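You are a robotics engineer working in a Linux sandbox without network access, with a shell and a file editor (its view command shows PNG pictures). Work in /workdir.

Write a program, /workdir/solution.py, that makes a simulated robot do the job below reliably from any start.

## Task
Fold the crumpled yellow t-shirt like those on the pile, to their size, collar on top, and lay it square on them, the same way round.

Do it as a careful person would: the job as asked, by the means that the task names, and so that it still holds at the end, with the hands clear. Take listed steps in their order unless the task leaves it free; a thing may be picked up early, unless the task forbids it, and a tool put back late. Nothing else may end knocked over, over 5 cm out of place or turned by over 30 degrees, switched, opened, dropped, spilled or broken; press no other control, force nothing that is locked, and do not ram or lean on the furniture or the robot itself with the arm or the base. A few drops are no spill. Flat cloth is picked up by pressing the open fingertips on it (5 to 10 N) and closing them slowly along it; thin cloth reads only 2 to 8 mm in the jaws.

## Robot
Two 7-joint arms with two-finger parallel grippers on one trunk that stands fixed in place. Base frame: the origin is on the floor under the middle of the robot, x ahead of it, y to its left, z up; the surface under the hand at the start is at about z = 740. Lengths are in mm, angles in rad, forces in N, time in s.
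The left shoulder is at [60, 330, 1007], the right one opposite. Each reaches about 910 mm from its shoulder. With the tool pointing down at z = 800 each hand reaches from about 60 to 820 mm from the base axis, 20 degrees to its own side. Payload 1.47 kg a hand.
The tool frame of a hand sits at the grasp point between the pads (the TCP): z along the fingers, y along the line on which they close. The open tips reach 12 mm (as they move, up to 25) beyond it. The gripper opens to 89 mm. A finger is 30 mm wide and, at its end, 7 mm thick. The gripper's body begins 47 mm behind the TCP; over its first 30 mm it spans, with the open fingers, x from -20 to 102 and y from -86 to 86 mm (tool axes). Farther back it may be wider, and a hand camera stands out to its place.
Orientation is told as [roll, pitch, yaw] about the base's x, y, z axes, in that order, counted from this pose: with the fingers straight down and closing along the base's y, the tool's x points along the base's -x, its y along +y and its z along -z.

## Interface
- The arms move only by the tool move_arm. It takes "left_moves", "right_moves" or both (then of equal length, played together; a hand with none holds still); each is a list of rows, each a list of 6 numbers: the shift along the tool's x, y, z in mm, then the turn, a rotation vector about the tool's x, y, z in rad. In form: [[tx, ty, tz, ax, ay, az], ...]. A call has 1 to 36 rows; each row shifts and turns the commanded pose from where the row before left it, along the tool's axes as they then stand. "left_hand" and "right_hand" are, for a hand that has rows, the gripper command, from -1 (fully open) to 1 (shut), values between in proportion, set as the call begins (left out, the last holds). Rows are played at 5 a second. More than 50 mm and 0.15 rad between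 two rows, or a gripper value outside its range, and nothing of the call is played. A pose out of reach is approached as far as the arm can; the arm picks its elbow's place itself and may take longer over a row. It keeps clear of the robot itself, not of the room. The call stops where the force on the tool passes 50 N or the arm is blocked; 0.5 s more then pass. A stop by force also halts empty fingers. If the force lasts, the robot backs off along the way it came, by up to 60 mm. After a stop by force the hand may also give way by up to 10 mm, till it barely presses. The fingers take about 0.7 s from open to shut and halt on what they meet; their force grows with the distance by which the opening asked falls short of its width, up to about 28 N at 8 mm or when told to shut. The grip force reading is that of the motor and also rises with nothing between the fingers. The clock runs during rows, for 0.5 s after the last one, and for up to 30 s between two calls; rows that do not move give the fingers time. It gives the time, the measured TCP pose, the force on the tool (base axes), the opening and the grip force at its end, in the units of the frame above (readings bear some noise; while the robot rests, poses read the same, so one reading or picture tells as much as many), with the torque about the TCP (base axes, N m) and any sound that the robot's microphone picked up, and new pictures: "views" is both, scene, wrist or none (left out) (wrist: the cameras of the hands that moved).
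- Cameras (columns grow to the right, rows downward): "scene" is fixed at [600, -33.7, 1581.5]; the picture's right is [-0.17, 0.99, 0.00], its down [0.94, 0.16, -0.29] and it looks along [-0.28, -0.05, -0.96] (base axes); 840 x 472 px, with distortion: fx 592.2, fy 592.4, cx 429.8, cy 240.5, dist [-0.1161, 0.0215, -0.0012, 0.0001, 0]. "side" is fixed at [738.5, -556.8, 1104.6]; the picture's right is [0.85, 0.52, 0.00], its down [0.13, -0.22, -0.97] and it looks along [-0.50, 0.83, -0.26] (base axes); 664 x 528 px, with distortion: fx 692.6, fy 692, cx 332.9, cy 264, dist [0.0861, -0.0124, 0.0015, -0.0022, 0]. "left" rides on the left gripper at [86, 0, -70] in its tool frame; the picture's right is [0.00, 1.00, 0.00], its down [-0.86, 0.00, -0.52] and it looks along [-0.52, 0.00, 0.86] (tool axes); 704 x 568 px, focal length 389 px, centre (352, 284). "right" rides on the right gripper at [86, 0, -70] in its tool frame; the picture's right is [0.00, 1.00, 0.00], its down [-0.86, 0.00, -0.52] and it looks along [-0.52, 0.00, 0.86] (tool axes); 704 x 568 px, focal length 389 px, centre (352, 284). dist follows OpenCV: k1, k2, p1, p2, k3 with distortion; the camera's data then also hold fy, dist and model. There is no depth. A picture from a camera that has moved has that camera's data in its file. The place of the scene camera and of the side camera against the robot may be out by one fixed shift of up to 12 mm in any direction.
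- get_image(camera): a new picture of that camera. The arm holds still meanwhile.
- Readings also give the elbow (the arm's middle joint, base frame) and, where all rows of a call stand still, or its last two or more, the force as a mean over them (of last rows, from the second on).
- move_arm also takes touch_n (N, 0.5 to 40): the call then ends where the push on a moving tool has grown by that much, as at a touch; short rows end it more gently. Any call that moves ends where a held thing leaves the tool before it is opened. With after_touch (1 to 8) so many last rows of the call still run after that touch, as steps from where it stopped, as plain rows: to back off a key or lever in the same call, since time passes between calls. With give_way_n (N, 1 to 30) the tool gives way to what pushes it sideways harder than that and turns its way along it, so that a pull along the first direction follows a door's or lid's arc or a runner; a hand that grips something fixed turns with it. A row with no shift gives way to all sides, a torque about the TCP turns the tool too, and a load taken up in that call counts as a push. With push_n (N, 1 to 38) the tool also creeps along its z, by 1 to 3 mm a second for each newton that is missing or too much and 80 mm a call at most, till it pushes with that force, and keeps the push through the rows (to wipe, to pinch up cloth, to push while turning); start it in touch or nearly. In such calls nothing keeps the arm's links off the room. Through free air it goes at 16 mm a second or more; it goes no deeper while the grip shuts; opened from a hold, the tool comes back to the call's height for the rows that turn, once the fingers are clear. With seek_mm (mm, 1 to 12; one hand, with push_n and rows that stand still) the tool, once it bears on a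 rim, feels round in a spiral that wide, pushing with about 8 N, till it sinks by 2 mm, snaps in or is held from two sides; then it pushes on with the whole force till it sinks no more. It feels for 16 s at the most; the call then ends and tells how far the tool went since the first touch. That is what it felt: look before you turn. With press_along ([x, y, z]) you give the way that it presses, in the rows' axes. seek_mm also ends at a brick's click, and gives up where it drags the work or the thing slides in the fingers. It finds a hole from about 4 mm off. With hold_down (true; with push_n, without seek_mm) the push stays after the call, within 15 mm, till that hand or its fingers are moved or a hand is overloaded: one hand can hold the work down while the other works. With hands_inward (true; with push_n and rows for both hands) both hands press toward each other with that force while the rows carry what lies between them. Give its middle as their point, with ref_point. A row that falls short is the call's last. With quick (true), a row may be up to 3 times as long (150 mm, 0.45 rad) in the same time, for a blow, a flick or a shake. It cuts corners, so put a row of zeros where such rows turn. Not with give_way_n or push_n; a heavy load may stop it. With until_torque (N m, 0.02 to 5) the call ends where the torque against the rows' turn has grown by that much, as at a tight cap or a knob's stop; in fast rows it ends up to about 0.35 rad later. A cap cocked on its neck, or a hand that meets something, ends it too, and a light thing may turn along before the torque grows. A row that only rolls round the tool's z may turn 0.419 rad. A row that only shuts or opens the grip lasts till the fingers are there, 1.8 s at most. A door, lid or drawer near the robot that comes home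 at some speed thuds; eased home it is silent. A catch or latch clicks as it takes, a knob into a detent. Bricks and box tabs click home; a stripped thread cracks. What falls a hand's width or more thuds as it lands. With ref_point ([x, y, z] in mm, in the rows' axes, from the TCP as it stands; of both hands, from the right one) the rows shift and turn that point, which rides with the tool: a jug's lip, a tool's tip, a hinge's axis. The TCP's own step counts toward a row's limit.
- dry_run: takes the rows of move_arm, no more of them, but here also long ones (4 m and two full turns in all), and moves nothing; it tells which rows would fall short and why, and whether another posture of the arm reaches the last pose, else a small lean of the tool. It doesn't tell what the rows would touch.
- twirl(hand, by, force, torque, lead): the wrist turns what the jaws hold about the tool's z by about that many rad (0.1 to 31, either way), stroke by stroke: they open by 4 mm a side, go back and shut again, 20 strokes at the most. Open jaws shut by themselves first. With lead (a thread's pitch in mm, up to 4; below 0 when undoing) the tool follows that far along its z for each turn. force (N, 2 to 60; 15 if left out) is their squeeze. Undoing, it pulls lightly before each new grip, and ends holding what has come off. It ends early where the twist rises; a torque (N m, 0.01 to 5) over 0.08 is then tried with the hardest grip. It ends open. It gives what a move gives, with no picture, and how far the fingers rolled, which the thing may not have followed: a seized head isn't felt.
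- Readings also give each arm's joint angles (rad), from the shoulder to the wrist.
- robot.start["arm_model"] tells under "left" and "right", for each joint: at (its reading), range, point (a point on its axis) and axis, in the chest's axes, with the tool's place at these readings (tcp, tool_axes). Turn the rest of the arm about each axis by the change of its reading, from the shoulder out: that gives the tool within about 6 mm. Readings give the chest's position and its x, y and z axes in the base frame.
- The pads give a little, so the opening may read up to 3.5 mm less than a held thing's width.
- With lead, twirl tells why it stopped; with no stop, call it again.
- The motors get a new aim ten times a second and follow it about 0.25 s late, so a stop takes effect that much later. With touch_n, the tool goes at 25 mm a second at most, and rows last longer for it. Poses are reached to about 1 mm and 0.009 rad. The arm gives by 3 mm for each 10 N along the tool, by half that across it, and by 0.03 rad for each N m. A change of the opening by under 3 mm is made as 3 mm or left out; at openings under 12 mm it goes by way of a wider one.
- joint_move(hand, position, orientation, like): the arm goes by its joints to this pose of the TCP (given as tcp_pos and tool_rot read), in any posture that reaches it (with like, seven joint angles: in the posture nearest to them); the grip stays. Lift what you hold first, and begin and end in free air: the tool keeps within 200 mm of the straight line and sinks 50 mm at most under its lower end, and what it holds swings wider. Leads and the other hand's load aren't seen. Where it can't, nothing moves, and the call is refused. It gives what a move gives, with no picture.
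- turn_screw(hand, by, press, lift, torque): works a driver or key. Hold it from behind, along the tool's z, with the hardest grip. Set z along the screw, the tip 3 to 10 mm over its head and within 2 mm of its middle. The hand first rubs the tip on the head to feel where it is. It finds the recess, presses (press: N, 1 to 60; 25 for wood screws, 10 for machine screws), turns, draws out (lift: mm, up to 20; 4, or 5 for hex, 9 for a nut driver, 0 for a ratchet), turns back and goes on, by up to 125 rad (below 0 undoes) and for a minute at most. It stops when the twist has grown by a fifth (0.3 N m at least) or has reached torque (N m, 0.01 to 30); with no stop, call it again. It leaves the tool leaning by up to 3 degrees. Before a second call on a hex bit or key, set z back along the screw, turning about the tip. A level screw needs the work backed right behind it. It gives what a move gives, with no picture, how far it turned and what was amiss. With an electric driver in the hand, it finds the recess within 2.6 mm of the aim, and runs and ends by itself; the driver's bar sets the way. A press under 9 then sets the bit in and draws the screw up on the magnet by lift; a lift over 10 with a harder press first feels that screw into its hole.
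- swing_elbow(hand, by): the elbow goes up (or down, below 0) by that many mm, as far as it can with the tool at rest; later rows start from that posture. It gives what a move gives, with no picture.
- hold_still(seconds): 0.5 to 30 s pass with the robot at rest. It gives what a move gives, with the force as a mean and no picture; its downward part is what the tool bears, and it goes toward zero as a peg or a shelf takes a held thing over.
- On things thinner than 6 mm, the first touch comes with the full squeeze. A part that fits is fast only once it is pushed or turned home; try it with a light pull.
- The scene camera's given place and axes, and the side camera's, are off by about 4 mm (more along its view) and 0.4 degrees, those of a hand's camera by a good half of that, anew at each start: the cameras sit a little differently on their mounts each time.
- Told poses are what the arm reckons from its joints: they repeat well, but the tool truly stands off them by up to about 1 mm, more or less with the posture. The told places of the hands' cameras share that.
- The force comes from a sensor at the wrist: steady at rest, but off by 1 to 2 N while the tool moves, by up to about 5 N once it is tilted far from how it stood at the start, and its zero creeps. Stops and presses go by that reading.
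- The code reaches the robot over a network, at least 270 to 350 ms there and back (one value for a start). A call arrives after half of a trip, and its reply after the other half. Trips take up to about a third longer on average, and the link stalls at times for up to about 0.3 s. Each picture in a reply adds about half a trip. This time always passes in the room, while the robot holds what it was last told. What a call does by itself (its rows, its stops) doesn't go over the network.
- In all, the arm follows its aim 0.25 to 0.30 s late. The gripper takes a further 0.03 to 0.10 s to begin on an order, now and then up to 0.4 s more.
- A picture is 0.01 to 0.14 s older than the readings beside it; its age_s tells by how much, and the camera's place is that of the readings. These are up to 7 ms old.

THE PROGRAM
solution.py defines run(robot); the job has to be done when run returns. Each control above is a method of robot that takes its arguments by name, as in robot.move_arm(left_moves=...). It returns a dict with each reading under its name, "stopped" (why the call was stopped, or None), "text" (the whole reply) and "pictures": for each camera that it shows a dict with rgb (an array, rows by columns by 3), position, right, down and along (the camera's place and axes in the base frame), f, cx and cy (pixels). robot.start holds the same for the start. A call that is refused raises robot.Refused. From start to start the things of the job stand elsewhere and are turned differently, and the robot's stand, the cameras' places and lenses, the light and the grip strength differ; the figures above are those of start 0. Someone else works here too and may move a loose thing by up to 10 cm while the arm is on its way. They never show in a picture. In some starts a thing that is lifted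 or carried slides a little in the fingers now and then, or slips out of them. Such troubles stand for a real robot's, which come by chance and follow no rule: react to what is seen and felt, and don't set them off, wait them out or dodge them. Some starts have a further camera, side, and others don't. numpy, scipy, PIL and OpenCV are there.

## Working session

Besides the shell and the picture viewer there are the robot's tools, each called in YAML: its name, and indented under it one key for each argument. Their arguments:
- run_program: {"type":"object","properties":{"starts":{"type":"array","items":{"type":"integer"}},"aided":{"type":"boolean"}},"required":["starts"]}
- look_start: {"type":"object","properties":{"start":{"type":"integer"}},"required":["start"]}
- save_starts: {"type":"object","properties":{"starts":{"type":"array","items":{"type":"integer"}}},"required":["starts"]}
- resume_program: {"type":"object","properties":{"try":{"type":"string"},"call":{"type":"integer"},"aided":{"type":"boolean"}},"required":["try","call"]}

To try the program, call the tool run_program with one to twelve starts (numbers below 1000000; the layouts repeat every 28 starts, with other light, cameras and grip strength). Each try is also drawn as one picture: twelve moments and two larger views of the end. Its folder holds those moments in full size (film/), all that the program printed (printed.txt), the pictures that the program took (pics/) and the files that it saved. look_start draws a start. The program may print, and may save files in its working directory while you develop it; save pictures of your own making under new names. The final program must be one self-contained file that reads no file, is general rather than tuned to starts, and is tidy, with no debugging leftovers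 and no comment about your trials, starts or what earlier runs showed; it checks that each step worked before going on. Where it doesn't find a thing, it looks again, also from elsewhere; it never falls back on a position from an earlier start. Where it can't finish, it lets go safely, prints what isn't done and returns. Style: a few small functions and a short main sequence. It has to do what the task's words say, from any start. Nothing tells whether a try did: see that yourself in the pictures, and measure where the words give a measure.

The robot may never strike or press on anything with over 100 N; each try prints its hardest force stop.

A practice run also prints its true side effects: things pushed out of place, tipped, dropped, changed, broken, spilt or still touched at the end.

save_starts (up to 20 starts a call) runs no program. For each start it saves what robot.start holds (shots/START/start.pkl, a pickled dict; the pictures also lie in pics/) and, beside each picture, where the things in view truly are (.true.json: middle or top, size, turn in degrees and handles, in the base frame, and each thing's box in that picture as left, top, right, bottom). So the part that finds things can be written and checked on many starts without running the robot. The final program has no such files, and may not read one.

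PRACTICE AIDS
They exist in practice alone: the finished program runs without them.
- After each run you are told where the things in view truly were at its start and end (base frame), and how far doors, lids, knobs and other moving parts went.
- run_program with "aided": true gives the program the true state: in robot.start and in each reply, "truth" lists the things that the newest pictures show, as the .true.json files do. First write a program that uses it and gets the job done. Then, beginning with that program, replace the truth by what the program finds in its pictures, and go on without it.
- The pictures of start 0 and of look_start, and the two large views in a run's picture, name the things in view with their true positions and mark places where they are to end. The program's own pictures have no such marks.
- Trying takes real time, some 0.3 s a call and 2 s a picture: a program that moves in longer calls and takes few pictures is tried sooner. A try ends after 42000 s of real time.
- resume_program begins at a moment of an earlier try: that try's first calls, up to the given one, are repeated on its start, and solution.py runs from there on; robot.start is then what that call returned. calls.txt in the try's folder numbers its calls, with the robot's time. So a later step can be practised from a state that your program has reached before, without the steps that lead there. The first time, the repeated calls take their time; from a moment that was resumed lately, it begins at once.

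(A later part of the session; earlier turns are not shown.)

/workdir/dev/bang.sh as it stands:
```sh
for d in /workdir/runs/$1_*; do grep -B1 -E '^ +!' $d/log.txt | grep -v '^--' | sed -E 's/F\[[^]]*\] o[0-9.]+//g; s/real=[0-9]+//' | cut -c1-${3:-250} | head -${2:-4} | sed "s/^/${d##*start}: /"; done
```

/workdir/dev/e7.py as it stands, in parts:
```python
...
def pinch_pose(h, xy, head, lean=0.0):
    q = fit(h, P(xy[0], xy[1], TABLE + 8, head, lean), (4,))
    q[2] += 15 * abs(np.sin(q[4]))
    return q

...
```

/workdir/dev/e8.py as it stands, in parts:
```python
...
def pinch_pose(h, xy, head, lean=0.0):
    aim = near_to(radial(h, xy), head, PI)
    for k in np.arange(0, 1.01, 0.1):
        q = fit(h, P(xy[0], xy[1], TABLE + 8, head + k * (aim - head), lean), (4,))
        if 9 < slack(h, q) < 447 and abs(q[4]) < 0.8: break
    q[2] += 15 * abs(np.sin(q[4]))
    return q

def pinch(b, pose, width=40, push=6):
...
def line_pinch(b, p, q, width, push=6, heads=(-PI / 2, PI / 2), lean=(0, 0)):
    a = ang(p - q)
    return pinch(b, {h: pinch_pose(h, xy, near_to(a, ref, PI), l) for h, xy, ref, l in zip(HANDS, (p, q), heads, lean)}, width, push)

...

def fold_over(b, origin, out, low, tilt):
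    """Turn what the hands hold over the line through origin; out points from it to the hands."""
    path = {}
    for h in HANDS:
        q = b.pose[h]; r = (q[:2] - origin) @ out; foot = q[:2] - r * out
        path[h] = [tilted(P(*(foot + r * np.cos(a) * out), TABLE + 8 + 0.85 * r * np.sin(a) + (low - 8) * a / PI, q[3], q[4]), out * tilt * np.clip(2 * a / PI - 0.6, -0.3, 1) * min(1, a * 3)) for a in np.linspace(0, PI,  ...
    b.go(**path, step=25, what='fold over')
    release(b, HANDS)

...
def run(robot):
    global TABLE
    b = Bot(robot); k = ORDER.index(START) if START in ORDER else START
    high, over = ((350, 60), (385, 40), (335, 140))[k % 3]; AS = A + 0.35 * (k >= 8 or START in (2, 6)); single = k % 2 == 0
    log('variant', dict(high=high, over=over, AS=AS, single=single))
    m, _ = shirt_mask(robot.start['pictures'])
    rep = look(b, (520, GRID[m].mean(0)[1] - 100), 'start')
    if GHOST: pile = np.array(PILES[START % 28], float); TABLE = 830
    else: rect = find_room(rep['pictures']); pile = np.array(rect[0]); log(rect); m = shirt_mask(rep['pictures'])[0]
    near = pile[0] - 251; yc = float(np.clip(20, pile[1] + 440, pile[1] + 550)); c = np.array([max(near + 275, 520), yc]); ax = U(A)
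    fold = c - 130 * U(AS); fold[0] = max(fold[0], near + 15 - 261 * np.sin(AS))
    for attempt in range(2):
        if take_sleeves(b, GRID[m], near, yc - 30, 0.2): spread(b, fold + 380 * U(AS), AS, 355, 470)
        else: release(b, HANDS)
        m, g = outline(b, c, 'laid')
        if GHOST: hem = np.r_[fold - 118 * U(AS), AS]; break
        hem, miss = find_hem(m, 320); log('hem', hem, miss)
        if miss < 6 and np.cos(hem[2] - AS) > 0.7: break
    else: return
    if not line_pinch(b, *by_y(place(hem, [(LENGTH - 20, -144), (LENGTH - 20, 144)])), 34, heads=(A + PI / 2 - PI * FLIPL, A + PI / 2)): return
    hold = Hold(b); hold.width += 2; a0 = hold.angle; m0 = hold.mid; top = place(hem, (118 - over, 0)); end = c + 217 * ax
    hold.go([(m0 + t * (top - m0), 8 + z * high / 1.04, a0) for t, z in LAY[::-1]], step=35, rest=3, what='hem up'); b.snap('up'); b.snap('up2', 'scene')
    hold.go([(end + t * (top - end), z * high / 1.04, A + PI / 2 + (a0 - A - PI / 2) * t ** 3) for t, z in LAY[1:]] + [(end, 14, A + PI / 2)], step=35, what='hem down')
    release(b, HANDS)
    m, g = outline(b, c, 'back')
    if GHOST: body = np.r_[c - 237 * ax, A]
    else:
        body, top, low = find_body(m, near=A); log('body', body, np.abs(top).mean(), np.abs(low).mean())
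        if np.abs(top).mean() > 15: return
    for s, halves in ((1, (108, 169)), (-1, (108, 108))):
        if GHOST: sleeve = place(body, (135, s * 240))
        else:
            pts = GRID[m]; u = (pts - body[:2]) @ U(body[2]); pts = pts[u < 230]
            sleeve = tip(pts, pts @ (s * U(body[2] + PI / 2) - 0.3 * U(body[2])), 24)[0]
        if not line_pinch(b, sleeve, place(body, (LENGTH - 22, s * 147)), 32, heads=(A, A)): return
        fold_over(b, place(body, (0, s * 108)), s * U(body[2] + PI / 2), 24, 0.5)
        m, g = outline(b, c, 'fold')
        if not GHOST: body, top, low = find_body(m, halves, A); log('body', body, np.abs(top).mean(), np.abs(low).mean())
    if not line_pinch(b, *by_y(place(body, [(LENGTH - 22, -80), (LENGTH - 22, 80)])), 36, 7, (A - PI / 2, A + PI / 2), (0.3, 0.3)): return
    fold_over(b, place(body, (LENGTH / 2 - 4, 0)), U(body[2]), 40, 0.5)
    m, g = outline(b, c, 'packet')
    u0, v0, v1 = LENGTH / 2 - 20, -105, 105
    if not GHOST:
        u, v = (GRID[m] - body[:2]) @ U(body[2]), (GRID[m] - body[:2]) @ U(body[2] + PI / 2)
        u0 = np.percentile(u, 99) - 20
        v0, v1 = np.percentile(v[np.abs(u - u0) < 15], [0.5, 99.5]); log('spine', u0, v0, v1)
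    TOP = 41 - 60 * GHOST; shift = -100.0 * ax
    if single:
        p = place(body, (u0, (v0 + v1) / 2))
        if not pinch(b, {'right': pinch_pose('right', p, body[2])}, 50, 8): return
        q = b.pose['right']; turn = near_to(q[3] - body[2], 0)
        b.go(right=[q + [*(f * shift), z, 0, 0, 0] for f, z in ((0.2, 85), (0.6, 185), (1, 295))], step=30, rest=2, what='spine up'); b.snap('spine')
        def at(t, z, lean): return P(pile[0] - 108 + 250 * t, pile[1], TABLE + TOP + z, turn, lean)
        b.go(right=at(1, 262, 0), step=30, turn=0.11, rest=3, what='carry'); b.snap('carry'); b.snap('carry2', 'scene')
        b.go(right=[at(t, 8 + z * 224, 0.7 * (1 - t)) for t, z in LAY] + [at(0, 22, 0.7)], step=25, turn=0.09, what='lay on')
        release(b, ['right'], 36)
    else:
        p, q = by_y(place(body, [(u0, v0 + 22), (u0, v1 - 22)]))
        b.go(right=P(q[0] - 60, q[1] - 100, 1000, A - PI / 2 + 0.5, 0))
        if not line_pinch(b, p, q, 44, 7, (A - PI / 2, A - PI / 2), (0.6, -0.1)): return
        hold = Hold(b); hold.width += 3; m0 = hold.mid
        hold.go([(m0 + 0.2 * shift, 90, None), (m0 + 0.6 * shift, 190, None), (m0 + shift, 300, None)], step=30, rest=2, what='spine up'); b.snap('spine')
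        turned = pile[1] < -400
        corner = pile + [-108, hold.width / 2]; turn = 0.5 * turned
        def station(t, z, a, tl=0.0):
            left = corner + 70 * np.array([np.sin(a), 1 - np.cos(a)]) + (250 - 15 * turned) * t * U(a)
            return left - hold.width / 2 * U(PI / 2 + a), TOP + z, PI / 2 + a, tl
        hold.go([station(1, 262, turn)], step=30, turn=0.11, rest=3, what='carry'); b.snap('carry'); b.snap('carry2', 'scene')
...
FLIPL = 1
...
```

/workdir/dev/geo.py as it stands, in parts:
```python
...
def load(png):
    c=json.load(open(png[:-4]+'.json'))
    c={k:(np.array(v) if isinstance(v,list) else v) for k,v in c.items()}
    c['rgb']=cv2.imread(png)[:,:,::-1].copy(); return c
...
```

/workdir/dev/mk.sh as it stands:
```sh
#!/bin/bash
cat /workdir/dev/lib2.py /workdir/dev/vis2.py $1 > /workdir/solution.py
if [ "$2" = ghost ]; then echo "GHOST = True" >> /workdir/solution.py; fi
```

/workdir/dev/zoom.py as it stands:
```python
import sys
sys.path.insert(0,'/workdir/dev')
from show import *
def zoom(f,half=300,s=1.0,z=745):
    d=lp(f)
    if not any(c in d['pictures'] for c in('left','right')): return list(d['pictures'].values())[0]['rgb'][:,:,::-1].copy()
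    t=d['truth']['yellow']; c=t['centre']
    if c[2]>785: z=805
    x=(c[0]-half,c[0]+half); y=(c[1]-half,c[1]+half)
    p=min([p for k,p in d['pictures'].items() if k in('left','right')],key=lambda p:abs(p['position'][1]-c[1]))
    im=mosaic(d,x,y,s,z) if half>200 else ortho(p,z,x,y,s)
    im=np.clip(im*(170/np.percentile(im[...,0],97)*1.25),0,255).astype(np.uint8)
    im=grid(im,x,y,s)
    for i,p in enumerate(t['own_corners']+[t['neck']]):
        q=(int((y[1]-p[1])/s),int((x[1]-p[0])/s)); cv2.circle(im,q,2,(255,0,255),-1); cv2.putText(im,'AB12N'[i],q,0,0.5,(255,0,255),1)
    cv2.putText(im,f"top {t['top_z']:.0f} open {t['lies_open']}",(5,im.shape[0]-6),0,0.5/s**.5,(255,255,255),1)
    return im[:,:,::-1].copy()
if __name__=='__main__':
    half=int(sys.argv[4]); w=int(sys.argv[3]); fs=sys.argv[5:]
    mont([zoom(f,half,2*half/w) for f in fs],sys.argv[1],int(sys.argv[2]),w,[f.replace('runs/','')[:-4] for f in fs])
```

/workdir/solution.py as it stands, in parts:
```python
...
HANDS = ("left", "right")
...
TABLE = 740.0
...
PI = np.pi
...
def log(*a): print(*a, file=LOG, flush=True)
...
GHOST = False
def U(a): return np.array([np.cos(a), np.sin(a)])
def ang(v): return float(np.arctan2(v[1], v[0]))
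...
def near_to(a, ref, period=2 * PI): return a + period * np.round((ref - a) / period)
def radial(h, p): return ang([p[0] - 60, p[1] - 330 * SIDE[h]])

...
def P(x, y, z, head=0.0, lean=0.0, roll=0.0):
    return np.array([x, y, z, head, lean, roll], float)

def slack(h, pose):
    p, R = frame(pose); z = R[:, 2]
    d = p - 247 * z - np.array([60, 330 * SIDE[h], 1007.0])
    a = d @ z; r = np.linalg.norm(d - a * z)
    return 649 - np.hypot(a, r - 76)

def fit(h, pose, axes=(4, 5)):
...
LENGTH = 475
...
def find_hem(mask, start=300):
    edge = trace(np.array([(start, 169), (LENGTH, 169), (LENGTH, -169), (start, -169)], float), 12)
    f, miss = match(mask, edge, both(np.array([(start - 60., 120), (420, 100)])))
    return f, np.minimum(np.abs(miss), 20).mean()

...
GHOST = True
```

run_program:
  starts: [0,1,2,12,16,17]
  aided: true

```text
start 0: the program ran to its end; ended at 155 s after 42 calls; force stops 0; side effects: none; picture: runs/015_start0/film.png
truly, at the start (base frame, mm): yellow t-shirt middle [562.0, -3.0, 766.0], its own corners (two of the hem, then the upper outer ends) [[510.0, -34.0, 746.0], [530.0, 16.0, 742.0], [576.0, -35.0, 741.0], [540.0, 141.0, 747.0]], the middle of its top edge [596.0, 40.0, 742.0], 20% lying open
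truly, at the end (base frame, mm): yellow t-shirt middle [562.0, -3.0, 766.0], its own corners (two of the hem, then the upper outer ends) [[510.0, -34.0, 746.0], [530.0, 16.0, 742.0], [576.0, -35.0, 741.0], [540.0, 141.0, 747.0]], the middle of its top edge [596.0, 40.0, 742.0], 20% lying open

start 1: the program ran to its end; ended at 158 s after 45 calls; force stops 0; side effects: none; picture: runs/015_start1/film.png
truly, at the start (base frame, mm): yellow t-shirt middle [471.0, 67.0, 766.0], its own corners (two of the hem, then the upper outer ends) [[419.0, 37.0, 746.0], [439.0, 87.0, 742.0], [485.0, 35.0, 741.0], [450.0, 211.0, 747.0]], the middle of its top edge [506.0, 110.0, 742.0], 20% lying open; folded teal t-shirt middle [491.0, -338.0, 771.0], turned -89.0 degrees; folded grey t-shirt middle [489.0, -346.0, 750.0], turned -91.0 degrees
truly, at the end (base frame, mm): yellow t-shirt middle [471.0, 67.0, 766.0], its own corners (two of the hem, then the upper outer ends) [[419.0, 37.0, 746.0], [439.0, 87.0, 742.0], [485.0, 35.0, 741.0], [450.0, 211.0, 747.0]], the middle of its top edge [506.0, 110.0, 742.0], 20% lying open

start 2: the program ran to its end; ended at 149 s after 42 calls; force stops 1, the hardest at 53 N; side effects: none; picture: runs/015_start2/film.png
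truly, at the start (base frame, mm): yellow t-shirt middle [632.0, 141.0, 766.0], its own corners (two of the hem, then the upper outer ends) [[574.0, 125.0, 746.0], [606.0, 168.0, 742.0], [638.0, 107.0, 741.0], [648.0, 287.0, 747.0]], the middle of its top edge [676.0, 175.0, 742.0], 21% lying open; folded teal t-shirt middle [541.0, -338.0, 771.0], turned -89.0 degrees; folded grey t-shirt middle [539.0, -346.0, 750.0], turned -91.0 degrees
truly, at the end (base frame, mm): yellow t-shirt middle [632.0, 141.0, 766.0], its own corners (two of the hem, then the upper outer ends) [[574.0, 125.0, 746.0], [606.0, 168.0, 742.0], [638.0, 107.0, 741.0], [648.0, 287.0, 747.0]], the middle of its top edge [676.0, 175.0, 742.0], 21% lying open

start 12: the program ran to its end; ended at 153 s after 44 calls; force stops 0; side effects: none; picture: runs/015_start12/film.png
truly, at the start (base frame, mm): yellow t-shirt middle [484.0, 50.0, 766.0], its own corners (two of the hem, then the upper outer ends) [[433.0, 19.0, 746.0], [452.0, 69.0, 742.0], [499.0, 18.0, 741.0], [461.0, 194.0, 747.0]], the middle of its top edge [518.0, 94.0, 742.0], 20% lying open; folded teal t-shirt middle [441.0, -338.0, 771.0], turned -89.0 degrees
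truly, at the end (base frame, mm): yellow t-shirt middle [484.0, 50.0, 766.0], its own corners (two of the hem, then the upper outer ends) [[433.0, 19.0, 746.0], [452.0, 69.0, 742.0], [499.0, 18.0, 741.0], [461.0, 194.0, 747.0]], the middle of its top edge [518.0, 94.0, 742.0], 20% lying open

start 16: the program ran to its end; ended at 150 s after 42 calls; force stops 0; side effects: none; picture: runs/015_start16/film.png
truly, at the start (base frame, mm): yellow t-shirt middle [561.0, 4.0, 766.0], its own corners (two of the hem, then the upper outer ends) [[502.0, -1.0, 746.0], [541.0, 35.0, 742.0], [560.0, -31.0, 741.0], [604.0, 144.0, 747.0]], the middle of its top edge [611.0, 28.0, 742.0], 20% lying open; folded teal t-shirt middle [541.0, -388.0, 771.0], turned -89.0 degrees
truly, at the end (base frame, mm): yellow t-shirt middle [561.0, 4.0, 766.0], its own corners (two of the hem, then the upper outer ends) [[502.0, -1.0, 746.0], [541.0, 35.0, 742.0], [560.0, -31.0, 741.0], [604.0, 144.0, 747.0]], the middle of its top edge [611.0, 28.0, 742.0], 20% lying open

start 17: the program ran to its end; ended at 168 s after 46 calls; force stops 0; side effects: none; picture: runs/015_start17/film.png
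truly, at the start (base frame, mm): yellow t-shirt middle [553.0, 94.0, 766.0], its own corners (two of the hem, then the upper outer ends) [[509.0, 54.0, 746.0], [518.0, 107.0, 742.0], [574.0, 66.0, 741.0], [503.0, 231.0, 747.0]], the middle of its top edge [578.0, 144.0, 742.0], 20% lying open; folded teal t-shirt middle [441.0, -388.0, 771.0], turned -89.0 degrees; folded grey t-shirt middle [439.0, -396.0, 750.0], turned -91.0 degrees
truly, at the end (base frame, mm): yellow t-shirt middle [553.0, 94.0, 766.0], its own corners (two of the hem, then the upper outer ends) [[509.0, 54.0, 746.0], [518.0, 107.0, 742.0], [574.0, 66.0, 741.0], [503.0, 231.0, 747.0]], the middle of its top edge [578.0, 144.0, 742.0], 20% lying open
```

```bash
cd /workdir; dev/bang.sh 015 8 260
```

```text
0: [21] fold over t=80.6  | l [513, 167, 959] [-1.0, -0.06, 0.2]  J[0.476, -0.021, -0.035, 2.04, -0.225, 1.077, -0.454] | r [750, -45, 879] [-0.58, 0.67, 0.24]  J[1.293, 1.166, -1.204, 1.45, 0.803, 0.627, 0.831]
0:       ! left hand out of reach, approached as far as the arm can: row 12 (row 12: the arm would meet the other arm; short by 16.0 mm and 0.035 rad)
0: [23] up t=84.2  | l [509, 162, 987] [-1.0, -0.06, 0.2]  J[0.482, -0.044, -0.026, 1.984, -0.218, 1.155, -0.457] | r [723, -38, 914] [-0.58, 0.67, 0.24]  J[1.401, 1.096, -1.267, 1.539, 0.763, 0.66, 0.84]
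0:       ! left hand out of reach, approached as far as the arm can: row 1 (row 1: the arm would meet the other arm; short by 15.0 mm and 0.0 rad)
0: [32] fold over t=121.3  | l [377, 239, 845] [-2.78, -0.53, 0.15]  J[0.463, -0.63, -0.22, 3.049, -1.072, 0.36, -1.532] | r [303, 92, 858] [0.66, 0.4, -0.38]  J[0.422, 0.15, 0.855, 2.255, -0.897, 0.866, 1.154]
0:       ! stopped in row 31 (left hand): the arm was blocked (hand on the other arm); the commanded pose is now the measured one
1: [19] up t=67.4  | l [764, 52, 867] [-2.29, -0.72, 0.03]  J[0.471, 1.127, 0.335, 0.719, -1.051, 1.351, -1.408] | r [587, -150, 876] [0.85, -0.0, -0.0]  J[0.559, 0.361, -0.26, 1.78, 0.105, 1.014, -0.592]
1:       ! left hand out of reach, approached as far as the arm can: row 1 (row 1: the arm would meet the other arm; short by 13.0 mm and 0.0 rad) / right hand out of reach, approached as far as the arm can: row 1 (row 1: the arm would meet the other arm; short b
1: [24] up t=85.0  | l [418, 140, 879] [-1.01, -0.14, 0.48]  J[-0.433, -0.291, 1.143, 2.438, -0.316, 0.846, -0.065] | r [691, 9, 880] [-0.25, 0.9, 0.45]  J[1.379, 0.852, -0.93, 1.951, 0.127, -0.18, 1.264]
1:       ! left hand out of reach, approached as far as the arm can: row 1 (row 1: the arm would meet the other arm; short by 17.0 mm and 0.0 rad)
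1: [31] to pinch t=111.9  | l [727, 46, 944] [-2.23, -0.58, 0.1]  J[0.412, 0.866, 0.37, 0.93, -0.885, 1.36, -1.37] | r [632, -108, 920] [0.84, 0.34, 0.02]  J[-0.475, 0.422, 0.89, 1.847, -0.223, 0.738, -0.367]
1:       ! left hand out of reach, approached as far as the arm can: row 11 (row 11: the arm would meet the other arm; short by 27.0 mm and 0.07 rad)
1: [32] fold over t=113.1  | l [726, 46, 943] [-2.23, -0.58, 0.09]  J[0.417, 0.874, 0.368, 0.915, -0.885, 1.375, -1.377] | r [627, -104, 918] [0.84, 0.34, 0.06]  J[-0.489, 0.436, 0.908, 1.841, -0.188, 0.752, -0.382]
1:       ! left hand out of reach, approached as far as the arm can: row 1 (row 1: the arm would meet the other arm; short by 11.0 mm and 0.052 rad)
12: [24] up t=84.9  | l [418, 141, 880] [-1.0, -0.14, 0.48]  J[0.026, -0.15, 0.702, 2.423, -0.513, 0.913, 0.093] | r [691, 9, 880] [-0.25, 0.9, 0.45]  J[1.379, 0.853, -0.908, 1.948, 0.255, -0.182, 1.141]
12:       ! left hand out of reach, approached as far as the arm can: row 1 (row 1: the arm would meet the other arm; short by 15.0 mm and 0.0 rad)
12: [31] to pinch t=111.5  | l [728, 44, 941] [-2.24, -0.59, 0.1]  J[0.541, 0.853, 0.103, 0.929, -0.688, 1.293, -1.433] | r [632, -109, 919] [0.84, 0.34, 0.01]  J[-0.471, 0.422, 0.885, 1.845, -0.225, 0.737, -0.367]
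12:       ! left hand out of reach, approached as far as the arm can: row 11 (row 11: the arm would meet the other arm; short by 25.0 mm and 0.07 rad)
12: [32] fold over t=112.6  | l [728, 45, 940] [-2.24, -0.59, 0.1]  J[0.541, 0.855, 0.101, 0.93, -0.688, 1.295, -1.431] | r [626, -102, 918] [0.83, 0.33, 0.08]  J[-0.508, 0.459, 0.935, 1.826, -0.202, 0.777, -0.365]
12:       ! left hand out of reach, approached as far as the arm can: row 1 (row 1: the arm would meet the other arm; short by 16.0 mm and 0.07 rad)
16: [21] fold over t=82.3  | l [526, 161, 951] [-1.0, -0.09, 0.32]  J[0.948, 0.017, -0.457, 2.046, -0.368, 1.037, -0.316] | r [786, -23, 876] [-0.28, 0.94, 0.33]  J[1.278, 1.283, -1.126, 1.461, 1.196, 0.202, 0.421]
16:       ! left hand out of reach, approached as far as the arm can: row 15 (row 15: the arm would meet the other arm; short by 15.0 mm and 0.035 rad)
16: [32] fold over t=118.3  | l [691, 47, 1007] [-2.71, -0.75, 0.06]  J[1.353, 0.606, -0.997, 1.604, -0.143, 0.698, -2.021] | r [589, -83, 1013] [0.81, 0.31, -0.03]  J[0.281, 0.101, 0.126, 1.819, 0.103, 0.925, -0.464]
16:       ! right hand out of reach, approached as far as the arm can: row 11 (row 11: the arm would meet the other arm; short by 14.0 mm and 0.017 rad)
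17: [25] up t=87.1  | l [414, 87, 890] [-1.01, -0.14, 0.48]  J[0.248, -0.016, 0.604, 2.262, -0.565, 1.045, 0.204] | r [694, -39, 883] [-0.42, 0.75, 0.48]  J[1.244, 0.679, -0.873, 1.986, -0.202, -0.073, 1.52]
17:       ! left hand out of reach, approached as far as the arm can: row 1 (row 1: the arm would meet the other arm; short by 4.0 mm and 0.0 rad)
2: [22] fold over t=83.0  | l [481, 159, 893] [-1.0, -0.14, 0.48]  J[0.426, -0.019, 0.19, 2.281, -0.634, 0.934, 0.047] | r [774, 13, 859] [0.03, 1.09, 0.36]  J[0.635, 0.944, -0.005, 1.52, 0.773, -0.543, -0.098]
2:       ! left hand out of reach, approached as far as the arm can: row 20 (row 20: the arm would meet the other arm; short by 20.0 mm and 0.0 rad)
2: [32] fold over t=115.5  | l [769, 7, 817] [-2.64, -0.56, -0.01]  J[0.48, 1.112, 0.194, 0.833, -0.782, 1.044, -1.751] | r [674, -123, 826] [0.79, 0.33, 0.06]  J[-0.304, 0.654, 0.667, 1.737, -0.269, 0.625, -0.375]
2:       ! right hand out of reach, approached as far as the arm can: row 1 (row 1: the arm would meet the other arm; short by 14.0 mm and 0.017 rad) / stopped in row 2 (left hand): the force on the tool passed its limit at 53 N (the readings are from after the s
```

```bash
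cd /workdir; python3 - <<'EOF'
import glob,json,re,numpy as np
H={}
for d in glob.glob('shots/*'):
    s=int(d.split('/')[-1])
    if s>=28: continue
    for f in glob.glob(d+'/pics/*scene.true.json')+glob.glob(d+'/pics/*left.true.json'):
        j=json.load(open(f)); j=j if isinstance(j,list) else j.get('things',j)
        for t in j:
            if 'yellow' in t['name']: H[s]=[int(v) for v in t['centre'][:2]+t['own_corners'][3][:2]]
print(dict(sorted(H.items())))
EOF
```

```text
{0: [562, -3, 540, 141], 1: [471, 67, 450, 211], 2: [632, 141, 648, 287], 3: [516, -102, 565, 35], 4: [522, -3, 507, 143], 5: [496, 166, 501, 312], 6: [533, 54, 526, 200], 7: [487, 427, 527, 568], 8: [483, -25, 492, 120], 9: [428, -56, 420, 90], 10: [554, -242, 545, -96], 11: [583, -15, 606, 130], 12: [484, 50, 461, 194], 13: [581, -29, 596, 117], 14: [471, 208, 438, 350], 15: [520, -47, 480, 94], 16: [561, 4, 604, 144], 17: [553, 94, 503, 231], 18: [572, -162, 621, -24], 19: [462, -10, 412, 127], 20: [475, -86, 416, 48], 21: [472, 316, 452, 460], 22: [410, 160, 458, 298], 23: [598, -144, 624, 0], 24: [508, 65, 566, 199], 25: [473, -4, 530, 130], 26: [594, -13, 647, 123], 27: [645, 217, 638, 363]}
```

```bash
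cd /workdir; python3 - <<'EOF'
s=open('dev/e8.py').read()
s=s.replace('''    aim = near_to(radial(h, xy), head, PI)
    for k in np.arange(0, 1.01, 0.1):
        q = fit(h, P(xy[0], xy[1], TABLE + 8, head + k * (aim - head), lean), (4,))
        if 9 < slack(h, q) < 447 and abs(q[4]) < 0.8: break
''','''    q = fit(h, P(xy[0], xy[1], TABLE + 8, head, lean), (4,))
''')
s=s.replace('''    a = ang(p - q)
    return pinch(b, {h: pinch_pose(h, xy, near_to(a, ref, PI), l) for h, xy, ref, l in zip(HANDS, (p, q), heads, lean)}, width, push)''','''    return pinch(b, {h: pinch_pose(h, xy, ref, l) for h, xy, ref, l in zip(HANDS, (p, q), heads, lean)}, width, push)''')
s=s.replace("[(LENGTH - 20, -144), (LENGTH - 20, 144)])), 34, heads=(A + PI / 2 - PI * FLIPL, A + PI / 2))","[(LENGTH - 23, -145), (LENGTH - 23, 145)])), 34, heads=(hem[2], hem[2] + PI / 2), lean=(0.1, 0.2))")
s=s.replace("hem, miss = find_hem(m, 320); log('hem', hem, miss)","hem, miss = find_hem(m, 320); hem[2] = near_to(hem[2], AS); log('hem', hem, miss)")
s=s.replace("32, heads=(A, A))","32, heads=(body[2], body[2] + PI / 2), lean=(0.1, 0.1 + 0.1 * s))")
s=s.replace("36, 7, (A - PI / 2, A + PI / 2), (0.3, 0.3))","36, 7, (body[2], body[2] + PI / 2), (0.1, 0.5))")
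s=s.replace("def fold_over(b, origin, out, low, tilt):","def fold_over(b, origin, out, low, tilt, ease=0.0):")
s=s.replace("q[3], q[4]), out * tilt","q[3], q[4] * (1 - ease * a / PI)), out * tilt")
s=s.replace("s * U(body[2] + PI / 2), 24, 0.5)","s * U(body[2] + PI / 2), 24, 0.5, 0.7)").replace("U(body[2]), 40, 0.5)","U(body[2]), 40, 0.45, 0.3)")
s=s.replace("max(near + 275, 520)","max(near + 275, 535)")
s=s.replace("(A - PI / 2, A - PI / 2), (0.6, -0.1)","(body[2] - PI / 2, body[2] - PI / 2), (0.6, -0.1)")
s=s.replace("TABLE = 830","TABLE = 800").replace("41 - 60 * GHOST","41 - 40 * GHOST")
open('dev/e8.py','w').write(s)
EOF
dev/mk.sh dev/e8.py ghost; python3 -m py_compile solution.py && echo ok
```

```text
ok
```

run_program:
  starts: [0,2,12]
  aided: true

```text
start 0: the program ran to its end; ended at 146 s after 41 calls; force stops 0; side effects: none; picture: runs/016_start0/film.png
truly, at the start (base frame, mm): yellow t-shirt middle [562.0, -3.0, 766.0], its own corners (two of the hem, then the upper outer ends) [[510.0, -34.0, 746.0], [530.0, 16.0, 742.0], [576.0, -35.0, 741.0], [540.0, 141.0, 747.0]], the middle of its top edge [596.0, 40.0, 742.0], 20% lying open
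truly, at the end (base frame, mm): yellow t-shirt middle [562.0, -3.0, 766.0], its own corners (two of the hem, then the upper outer ends) [[510.0, -34.0, 746.0], [530.0, 16.0, 742.0], [576.0, -35.0, 741.0], [540.0, 141.0, 747.0]], the middle of its top edge [596.0, 40.0, 742.0], 20% lying open

start 2: the program ran to its end; ended at 149 s after 43 calls; force stops 0; side effects: none; picture: runs/016_start2/film.png
truly, at the start (base frame, mm): yellow t-shirt middle [632.0, 141.0, 766.0], its own corners (two of the hem, then the upper outer ends) [[574.0, 125.0, 746.0], [606.0, 168.0, 742.0], [638.0, 107.0, 741.0], [648.0, 287.0, 747.0]], the middle of its top edge [676.0, 175.0, 742.0], 21% lying open; folded teal t-shirt middle [541.0, -338.0, 771.0], turned -89.0 degrees; folded grey t-shirt middle [539.0, -346.0, 750.0], turned -91.0 degrees
truly, at the end (base frame, mm): yellow t-shirt middle [632.0, 141.0, 766.0], its own corners (two of the hem, then the upper outer ends) [[574.0, 125.0, 746.0], [606.0, 168.0, 742.0], [638.0, 107.0, 741.0], [648.0, 287.0, 747.0]], the middle of its top edge [676.0, 175.0, 742.0], 21% lying open

start 12: the program ran to its end; ended at 156 s after 44 calls; force stops 0; side effects: none; picture: runs/016_start12/film.png
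truly, at the start (base frame, mm): yellow t-shirt middle [484.0, 50.0, 766.0], its own corners (two of the hem, then the upper outer ends) [[433.0, 19.0, 746.0], [452.0, 69.0, 742.0], [499.0, 18.0, 741.0], [461.0, 194.0, 747.0]], the middle of its top edge [518.0, 94.0, 742.0], 20% lying open; folded teal t-shirt middle [441.0, -338.0, 771.0], turned -89.0 degrees
truly, at the end (base frame, mm): yellow t-shirt middle [484.0, 50.0, 766.0], its own corners (two of the hem, then the upper outer ends) [[433.0, 19.0, 746.0], [452.0, 69.0, 742.0], [499.0, 18.0, 741.0], [461.0, 194.0, 747.0]], the middle of its top edge [518.0, 94.0, 742.0], 20% lying open
```

```bash
cd /workdir; dev/bang.sh 016 8 260
```

```text
(no output)
```

```bash
cd /workdir; dev/mk.sh dev/e8.py; python3 -m py_compile solution.py && echo ok
```

```text
ok
```

run_program:
  starts: [0,1,2,5,6,8,11,12,16,17,19,24]
  aided: true

```text
start 0: the program ran to its end; ended at 213 s after 67 calls; force stops 0; side effects: none; picture: runs/017_start0/film.png
truly, at the start (base frame, mm): yellow t-shirt middle [562.0, -3.0, 766.0], its own corners (two of the hem, then the upper outer ends) [[510.0, -34.0, 746.0], [530.0, 16.0, 742.0], [576.0, -35.0, 741.0], [540.0, 141.0, 747.0]], the middle of its top edge [596.0, 40.0, 742.0], 20% lying open
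truly, at the end (base frame, mm): yellow t-shirt middle [402.0, -454.0, 802.0], its own corners (two of the hem, then the upper outer ends) [[488.0, -356.0, 783.0], [501.0, -578.0, 746.0], [364.0, -456.0, 775.0], [386.0, -458.0, 785.0]], the middle of its top edge [476.0, -460.0, 787.0], 18% lying open

start 1: the program ran to its end; ended at 104 s after 30 calls; force stops 0; side effects: none; picture: runs/017_start1/film.png
truly, at the start (base frame, mm): yellow t-shirt middle [471.0, 67.0, 766.0], its own corners (two of the hem, then the upper outer ends) [[419.0, 37.0, 746.0], [439.0, 87.0, 742.0], [485.0, 35.0, 741.0], [450.0, 211.0, 747.0]], the middle of its top edge [506.0, 110.0, 742.0], 20% lying open; folded teal t-shirt middle [491.0, -338.0, 771.0], turned -89.0 degrees; folded grey t-shirt middle [489.0, -346.0, 750.0], turned -91.0 degrees
truly, at the end (base frame, mm): yellow t-shirt middle [528.0, 123.0, 745.0], its own corners (two of the hem, then the upper outer ends) [[830.0, 80.0, 742.0], [601.0, -157.0, 742.0], [273.0, 14.0, 745.0], [558.0, 313.0, 741.0]], the middle of its top edge [388.0, 242.0, 742.0], 90% lying open

start 2: the program ran to its end; ended at 136 s after 38 calls; force stops 0; side effects: none; picture: runs/017_start2/film.png
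truly, at the start (base frame, mm): yellow t-shirt middle [632.0, 141.0, 766.0], its own corners (two of the hem, then the upper outer ends) [[574.0, 125.0, 746.0], [606.0, 168.0, 742.0], [638.0, 107.0, 741.0], [648.0, 287.0, 747.0]], the middle of its top edge [676.0, 175.0, 742.0], 21% lying open; folded teal t-shirt middle [541.0, -338.0, 771.0], turned -89.0 degrees; folded grey t-shirt middle [539.0, -346.0, 750.0], turned -91.0 degrees
truly, at the end (base frame, mm): yellow t-shirt middle [505.0, 101.0, 748.0], its own corners (two of the hem, then the upper outer ends) [[656.0, 32.0, 744.0], [382.0, -87.0, 741.0], [610.0, -88.0, 741.0], [534.0, 397.0, 747.0]], the middle of its top edge [622.0, 195.0, 742.0], 50% lying open

start 5: the program ran to its end; ended at 151 s after 50 calls; force stops 0; side effects: child tee is still touched; picture: runs/017_start5/film.png
truly, at the start (base frame, mm): yellow t-shirt middle [496.0, 166.0, 766.0], its own corners (two of the hem, then the upper outer ends) [[440.0, 145.0, 746.0], [469.0, 191.0, 742.0], [505.0, 132.0, 741.0], [501.0, 312.0, 747.0]], the middle of its top edge [538.0, 202.0, 742.0], 20% lying open; folded teal t-shirt middle [491.0, -338.0, 771.0], turned -89.0 degrees; folded grey t-shirt middle [489.0, -346.0, 750.0], turned -91.0 degrees
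truly, at the end (base frame, mm): yellow t-shirt middle [547.0, 73.0, 748.0], its own corners (two of the hem, then the upper outer ends) [[783.0, -15.0, 744.0], [655.0, -132.0, 741.0], [466.0, 165.0, 762.0], [466.0, 137.0, 761.0]], the middle of its top edge [391.0, 222.0, 742.0], 48% lying open; folded teal t-shirt middle [491.0, -338.0, 771.0], turned -89.0 degrees; folded grey t-shirt middle [489.0, -346.0, 750.0], turned -91.0 degrees

start 6: the program ran to its end; ended at 138 s after 40 calls; force stops 0; side effects: none; picture: runs/017_start6/film.png
truly, at the start (base frame, mm): yellow t-shirt middle [533.0, 54.0, 766.0], its own corners (two of the hem, then the upper outer ends) [[479.0, 29.0, 746.0], [504.0, 77.0, 742.0], [544.0, 21.0, 741.0], [526.0, 200.0, 747.0]], the middle of its top edge [572.0, 94.0, 742.0], 21% lying open; folded teal t-shirt middle [541.0, -338.0, 771.0], turned -89.0 degrees; folded grey t-shirt middle [539.0, -346.0, 750.0], turned -91.0 degrees
truly, at the end (base frame, mm): yellow t-shirt middle [502.0, 92.0, 752.0], its own corners (two of the hem, then the upper outer ends) [[667.0, 24.0, 742.0], [384.0, -78.0, 741.0], [579.0, -92.0, 742.0], [536.0, 372.0, 759.0]], the middle of its top edge [580.0, 190.0, 742.0], 41% lying open

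start 8: the program ran to its end; ended at 106 s after 30 calls; force stops 0; side effects: none; picture: runs/017_start8/film.png
truly, at the start (base frame, mm): yellow t-shirt middle [483.0, -25.0, 766.0], its own corners (two of the hem, then the upper outer ends) [[427.0, -44.0, 746.0], [456.0, 0.0, 742.0], [491.0, -59.0, 741.0], [492.0, 120.0, 747.0]], the middle of its top edge [526.0, 10.0, 742.0], 20% lying open; folded teal t-shirt middle [491.0, -438.0, 771.0], turned -89.0 degrees; folded grey t-shirt middle [489.0, -446.0, 750.0], turned -91.0 degrees
truly, at the end (base frame, mm): yellow t-shirt middle [523.0, -10.0, 746.0], its own corners (two of the hem, then the upper outer ends) [[822.0, -2.0, 742.0], [599.0, -230.0, 742.0], [273.0, -152.0, 742.0], [554.0, 273.0, 748.0]], the middle of its top edge [446.0, 24.0, 742.0], 82% lying open

start 11: the program ran to its end; ended at 118 s after 39 calls; force stops 0; side effects: child tee is still touched; picture: runs/017_start11/film.png
truly, at the start (base frame, mm): yellow t-shirt middle [583.0, -15.0, 766.0], its own corners (two of the hem, then the upper outer ends) [[525.0, -28.0, 746.0], [559.0, 13.0, 742.0], [588.0, -49.0, 741.0], [606.0, 130.0, 747.0]], the middle of its top edge [629.0, 17.0, 742.0], 20% lying open; folded teal t-shirt middle [491.0, -438.0, 771.0], turned -89.0 degrees; folded grey t-shirt middle [489.0, -446.0, 750.0], turned -91.0 degrees
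truly, at the end (base frame, mm): yellow t-shirt middle [532.0, 16.0, 745.0], its own corners (two of the hem, then the upper outer ends) [[816.0, -25.0, 742.0], [591.0, -250.0, 742.0], [257.0, -82.0, 745.0], [598.0, 197.0, 741.0]], the middle of its top edge [488.0, 56.0, 742.0], 79% lying open

start 12: the program ran to its end; ended at 282 s after 90 calls; force stops 0; side effects: none; picture: runs/017_start12/film.png
truly, at the start (base frame, mm): yellow t-shirt middle [484.0, 50.0, 766.0], its own corners (two of the hem, then the upper outer ends) [[433.0, 19.0, 746.0], [452.0, 69.0, 742.0], [499.0, 18.0, 741.0], [461.0, 194.0, 747.0]], the middle of its top edge [518.0, 94.0, 742.0], 20% lying open; folded teal t-shirt middle [441.0, -338.0, 771.0], turned -89.0 degrees
truly, at the end (base frame, mm): yellow t-shirt middle [408.0, -336.0, 798.0], its own corners (two of the hem, then the upper outer ends) [[547.0, -227.0, 786.0], [465.0, -434.0, 783.0], [398.0, -384.0, 791.0], [473.0, -317.0, 796.0]], the middle of its top edge [521.0, -351.0, 783.0], 26% lying open

start 16: the program ran to its end; ended at 127 s after 38 calls; force stops 0; side effects: none; picture: runs/017_start16/film.png
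truly, at the start (base frame, mm): yellow t-shirt middle [561.0, 4.0, 766.0], its own corners (two of the hem, then the upper outer ends) [[502.0, -1.0, 746.0], [541.0, 35.0, 742.0], [560.0, -31.0, 741.0], [604.0, 144.0, 747.0]], the middle of its top edge [611.0, 28.0, 742.0], 20% lying open; folded teal t-shirt middle [541.0, -388.0, 771.0], turned -89.0 degrees
truly, at the end (base frame, mm): yellow t-shirt middle [490.0, 47.0, 751.0], its own corners (two of the hem, then the upper outer ends) [[637.0, -29.0, 742.0], [371.0, -108.0, 747.0], [592.0, -142.0, 744.0], [526.0, 331.0, 757.0]], the middle of its top edge [582.0, 141.0, 742.0], 44% lying open

start 17: the program ran to its end; ended at 136 s after 40 calls; force stops 0; side effects: none; picture: runs/017_start17/film.png
truly, at the start (base frame, mm): yellow t-shirt middle [553.0, 94.0, 766.0], its own corners (two of the hem, then the upper outer ends) [[509.0, 54.0, 746.0], [518.0, 107.0, 742.0], [574.0, 66.0, 741.0], [503.0, 231.0, 747.0]], the middle of its top edge [578.0, 144.0, 742.0], 20% lying open; folded teal t-shirt middle [441.0, -388.0, 771.0], turned -89.0 degrees; folded grey t-shirt middle [439.0, -396.0, 750.0], turned -91.0 degrees
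truly, at the end (base frame, mm): yellow t-shirt middle [476.0, 58.0, 749.0], its own corners (two of the hem, then the upper outer ends) [[625.0, -19.0, 742.0], [344.0, -98.0, 754.0], [573.0, -133.0, 744.0], [505.0, 349.0, 754.0]], the middle of its top edge [587.0, 148.0, 742.0], 49% lying open

start 19: the program ran to its end; ended at 222 s after 74 calls; force stops 0; side effects: none; picture: runs/017_start19/film.png
truly, at the start (base frame, mm): yellow t-shirt middle [462.0, -10.0, 766.0], its own corners (two of the hem, then the upper outer ends) [[418.0, -50.0, 746.0], [427.0, 3.0, 742.0], [483.0, -38.0, 741.0], [412.0, 127.0, 747.0]], the middle of its top edge [487.0, 40.0, 742.0], 21% lying open; folded teal t-shirt middle [491.0, -438.0, 771.0], turned -89.0 degrees
truly, at the end (base frame, mm): yellow t-shirt middle [453.0, -440.0, 807.0], its own corners (two of the hem, then the upper outer ends) [[520.0, -415.0, 785.0], [522.0, -544.0, 781.0], [602.0, -418.0, 796.0], [425.0, -441.0, 807.0]], the middle of its top edge [537.0, -470.0, 786.0], 20% lying open

start 24: the program ran to its end; ended at 134 s after 40 calls; force stops 0; side effects: none; picture: runs/017_start24/film.png
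truly, at the start (base frame, mm): yellow t-shirt middle [508.0, 65.0, 766.0], its own corners (two of the hem, then the upper outer ends) [[448.0, 66.0, 746.0], [492.0, 98.0, 742.0], [503.0, 30.0, 741.0], [566.0, 199.0, 747.0]], the middle of its top edge [560.0, 83.0, 742.0], 20% lying open; folded teal t-shirt middle [441.0, -388.0, 771.0], turned -89.0 degrees; folded grey t-shirt middle [439.0, -396.0, 750.0], turned -91.0 degrees
truly, at the end (base frame, mm): yellow t-shirt middle [463.0, 41.0, 750.0], its own corners (two of the hem, then the upper outer ends) [[641.0, -26.0, 742.0], [336.0, -108.0, 741.0], [532.0, -157.0, 742.0], [499.0, 335.0, 752.0]], the middle of its top edge [564.0, 123.0, 742.0], 47% lying open
```

```bash
cd /workdir; dev/bang.sh 017 6 200 | grep -v -E "as much as was asked|stretch t="; python3 dev/zoom.py /tmp/a.png 4 480 330 $(for s in 0 1 2 5 6 8 11 12 16 17 19 24; do ls runs/017_start$s/*back.pkl || ls runs/017_start$s/*laid.pkl | tail -1; done 2>/dev/null)
```

```text
11:       truth [[816, -25, 742], [591, -250, 742], [257, -82, 745], [598, 197, 741]] neck [488, 56, 742] top 765.0 open 0.79
11:       ! missed ['right']
11:       truth [[816, -25, 742], [591, -250, 742], [257, -82, 745], [598, 197, 741]] neck [488, 56, 742] top 765.0 open 0.79
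11:       ! missed ['right']
19:       truth [[778, -76, 750], [626, -273, 741], [281, -86, 740], [472, 116, 760]] neck [406, 113, 742] top 785.0 open 0.69
19:       ! missed ['right']
19:       truth [[779, -86, 754], [689, -206, 747], [410, 66, 759], [476, 95, 760]] neck [406, 92, 742] top 785.0 open 0.49
19:       ! missed ['right']
5:       truth [[775, -17, 741], [655, -131, 741], [463, 168, 762], [463, 139, 761]] neck [390, 227, 742] top 777.0 open 0.48
5:       ! missed ['left']
5:       truth [[783, -15, 744], [655, -132, 741], [466, 165, 762], [466, 137, 761]] neck [391, 222, 742] top 776.0 open 0.48
5:       ! missed ['left']
```

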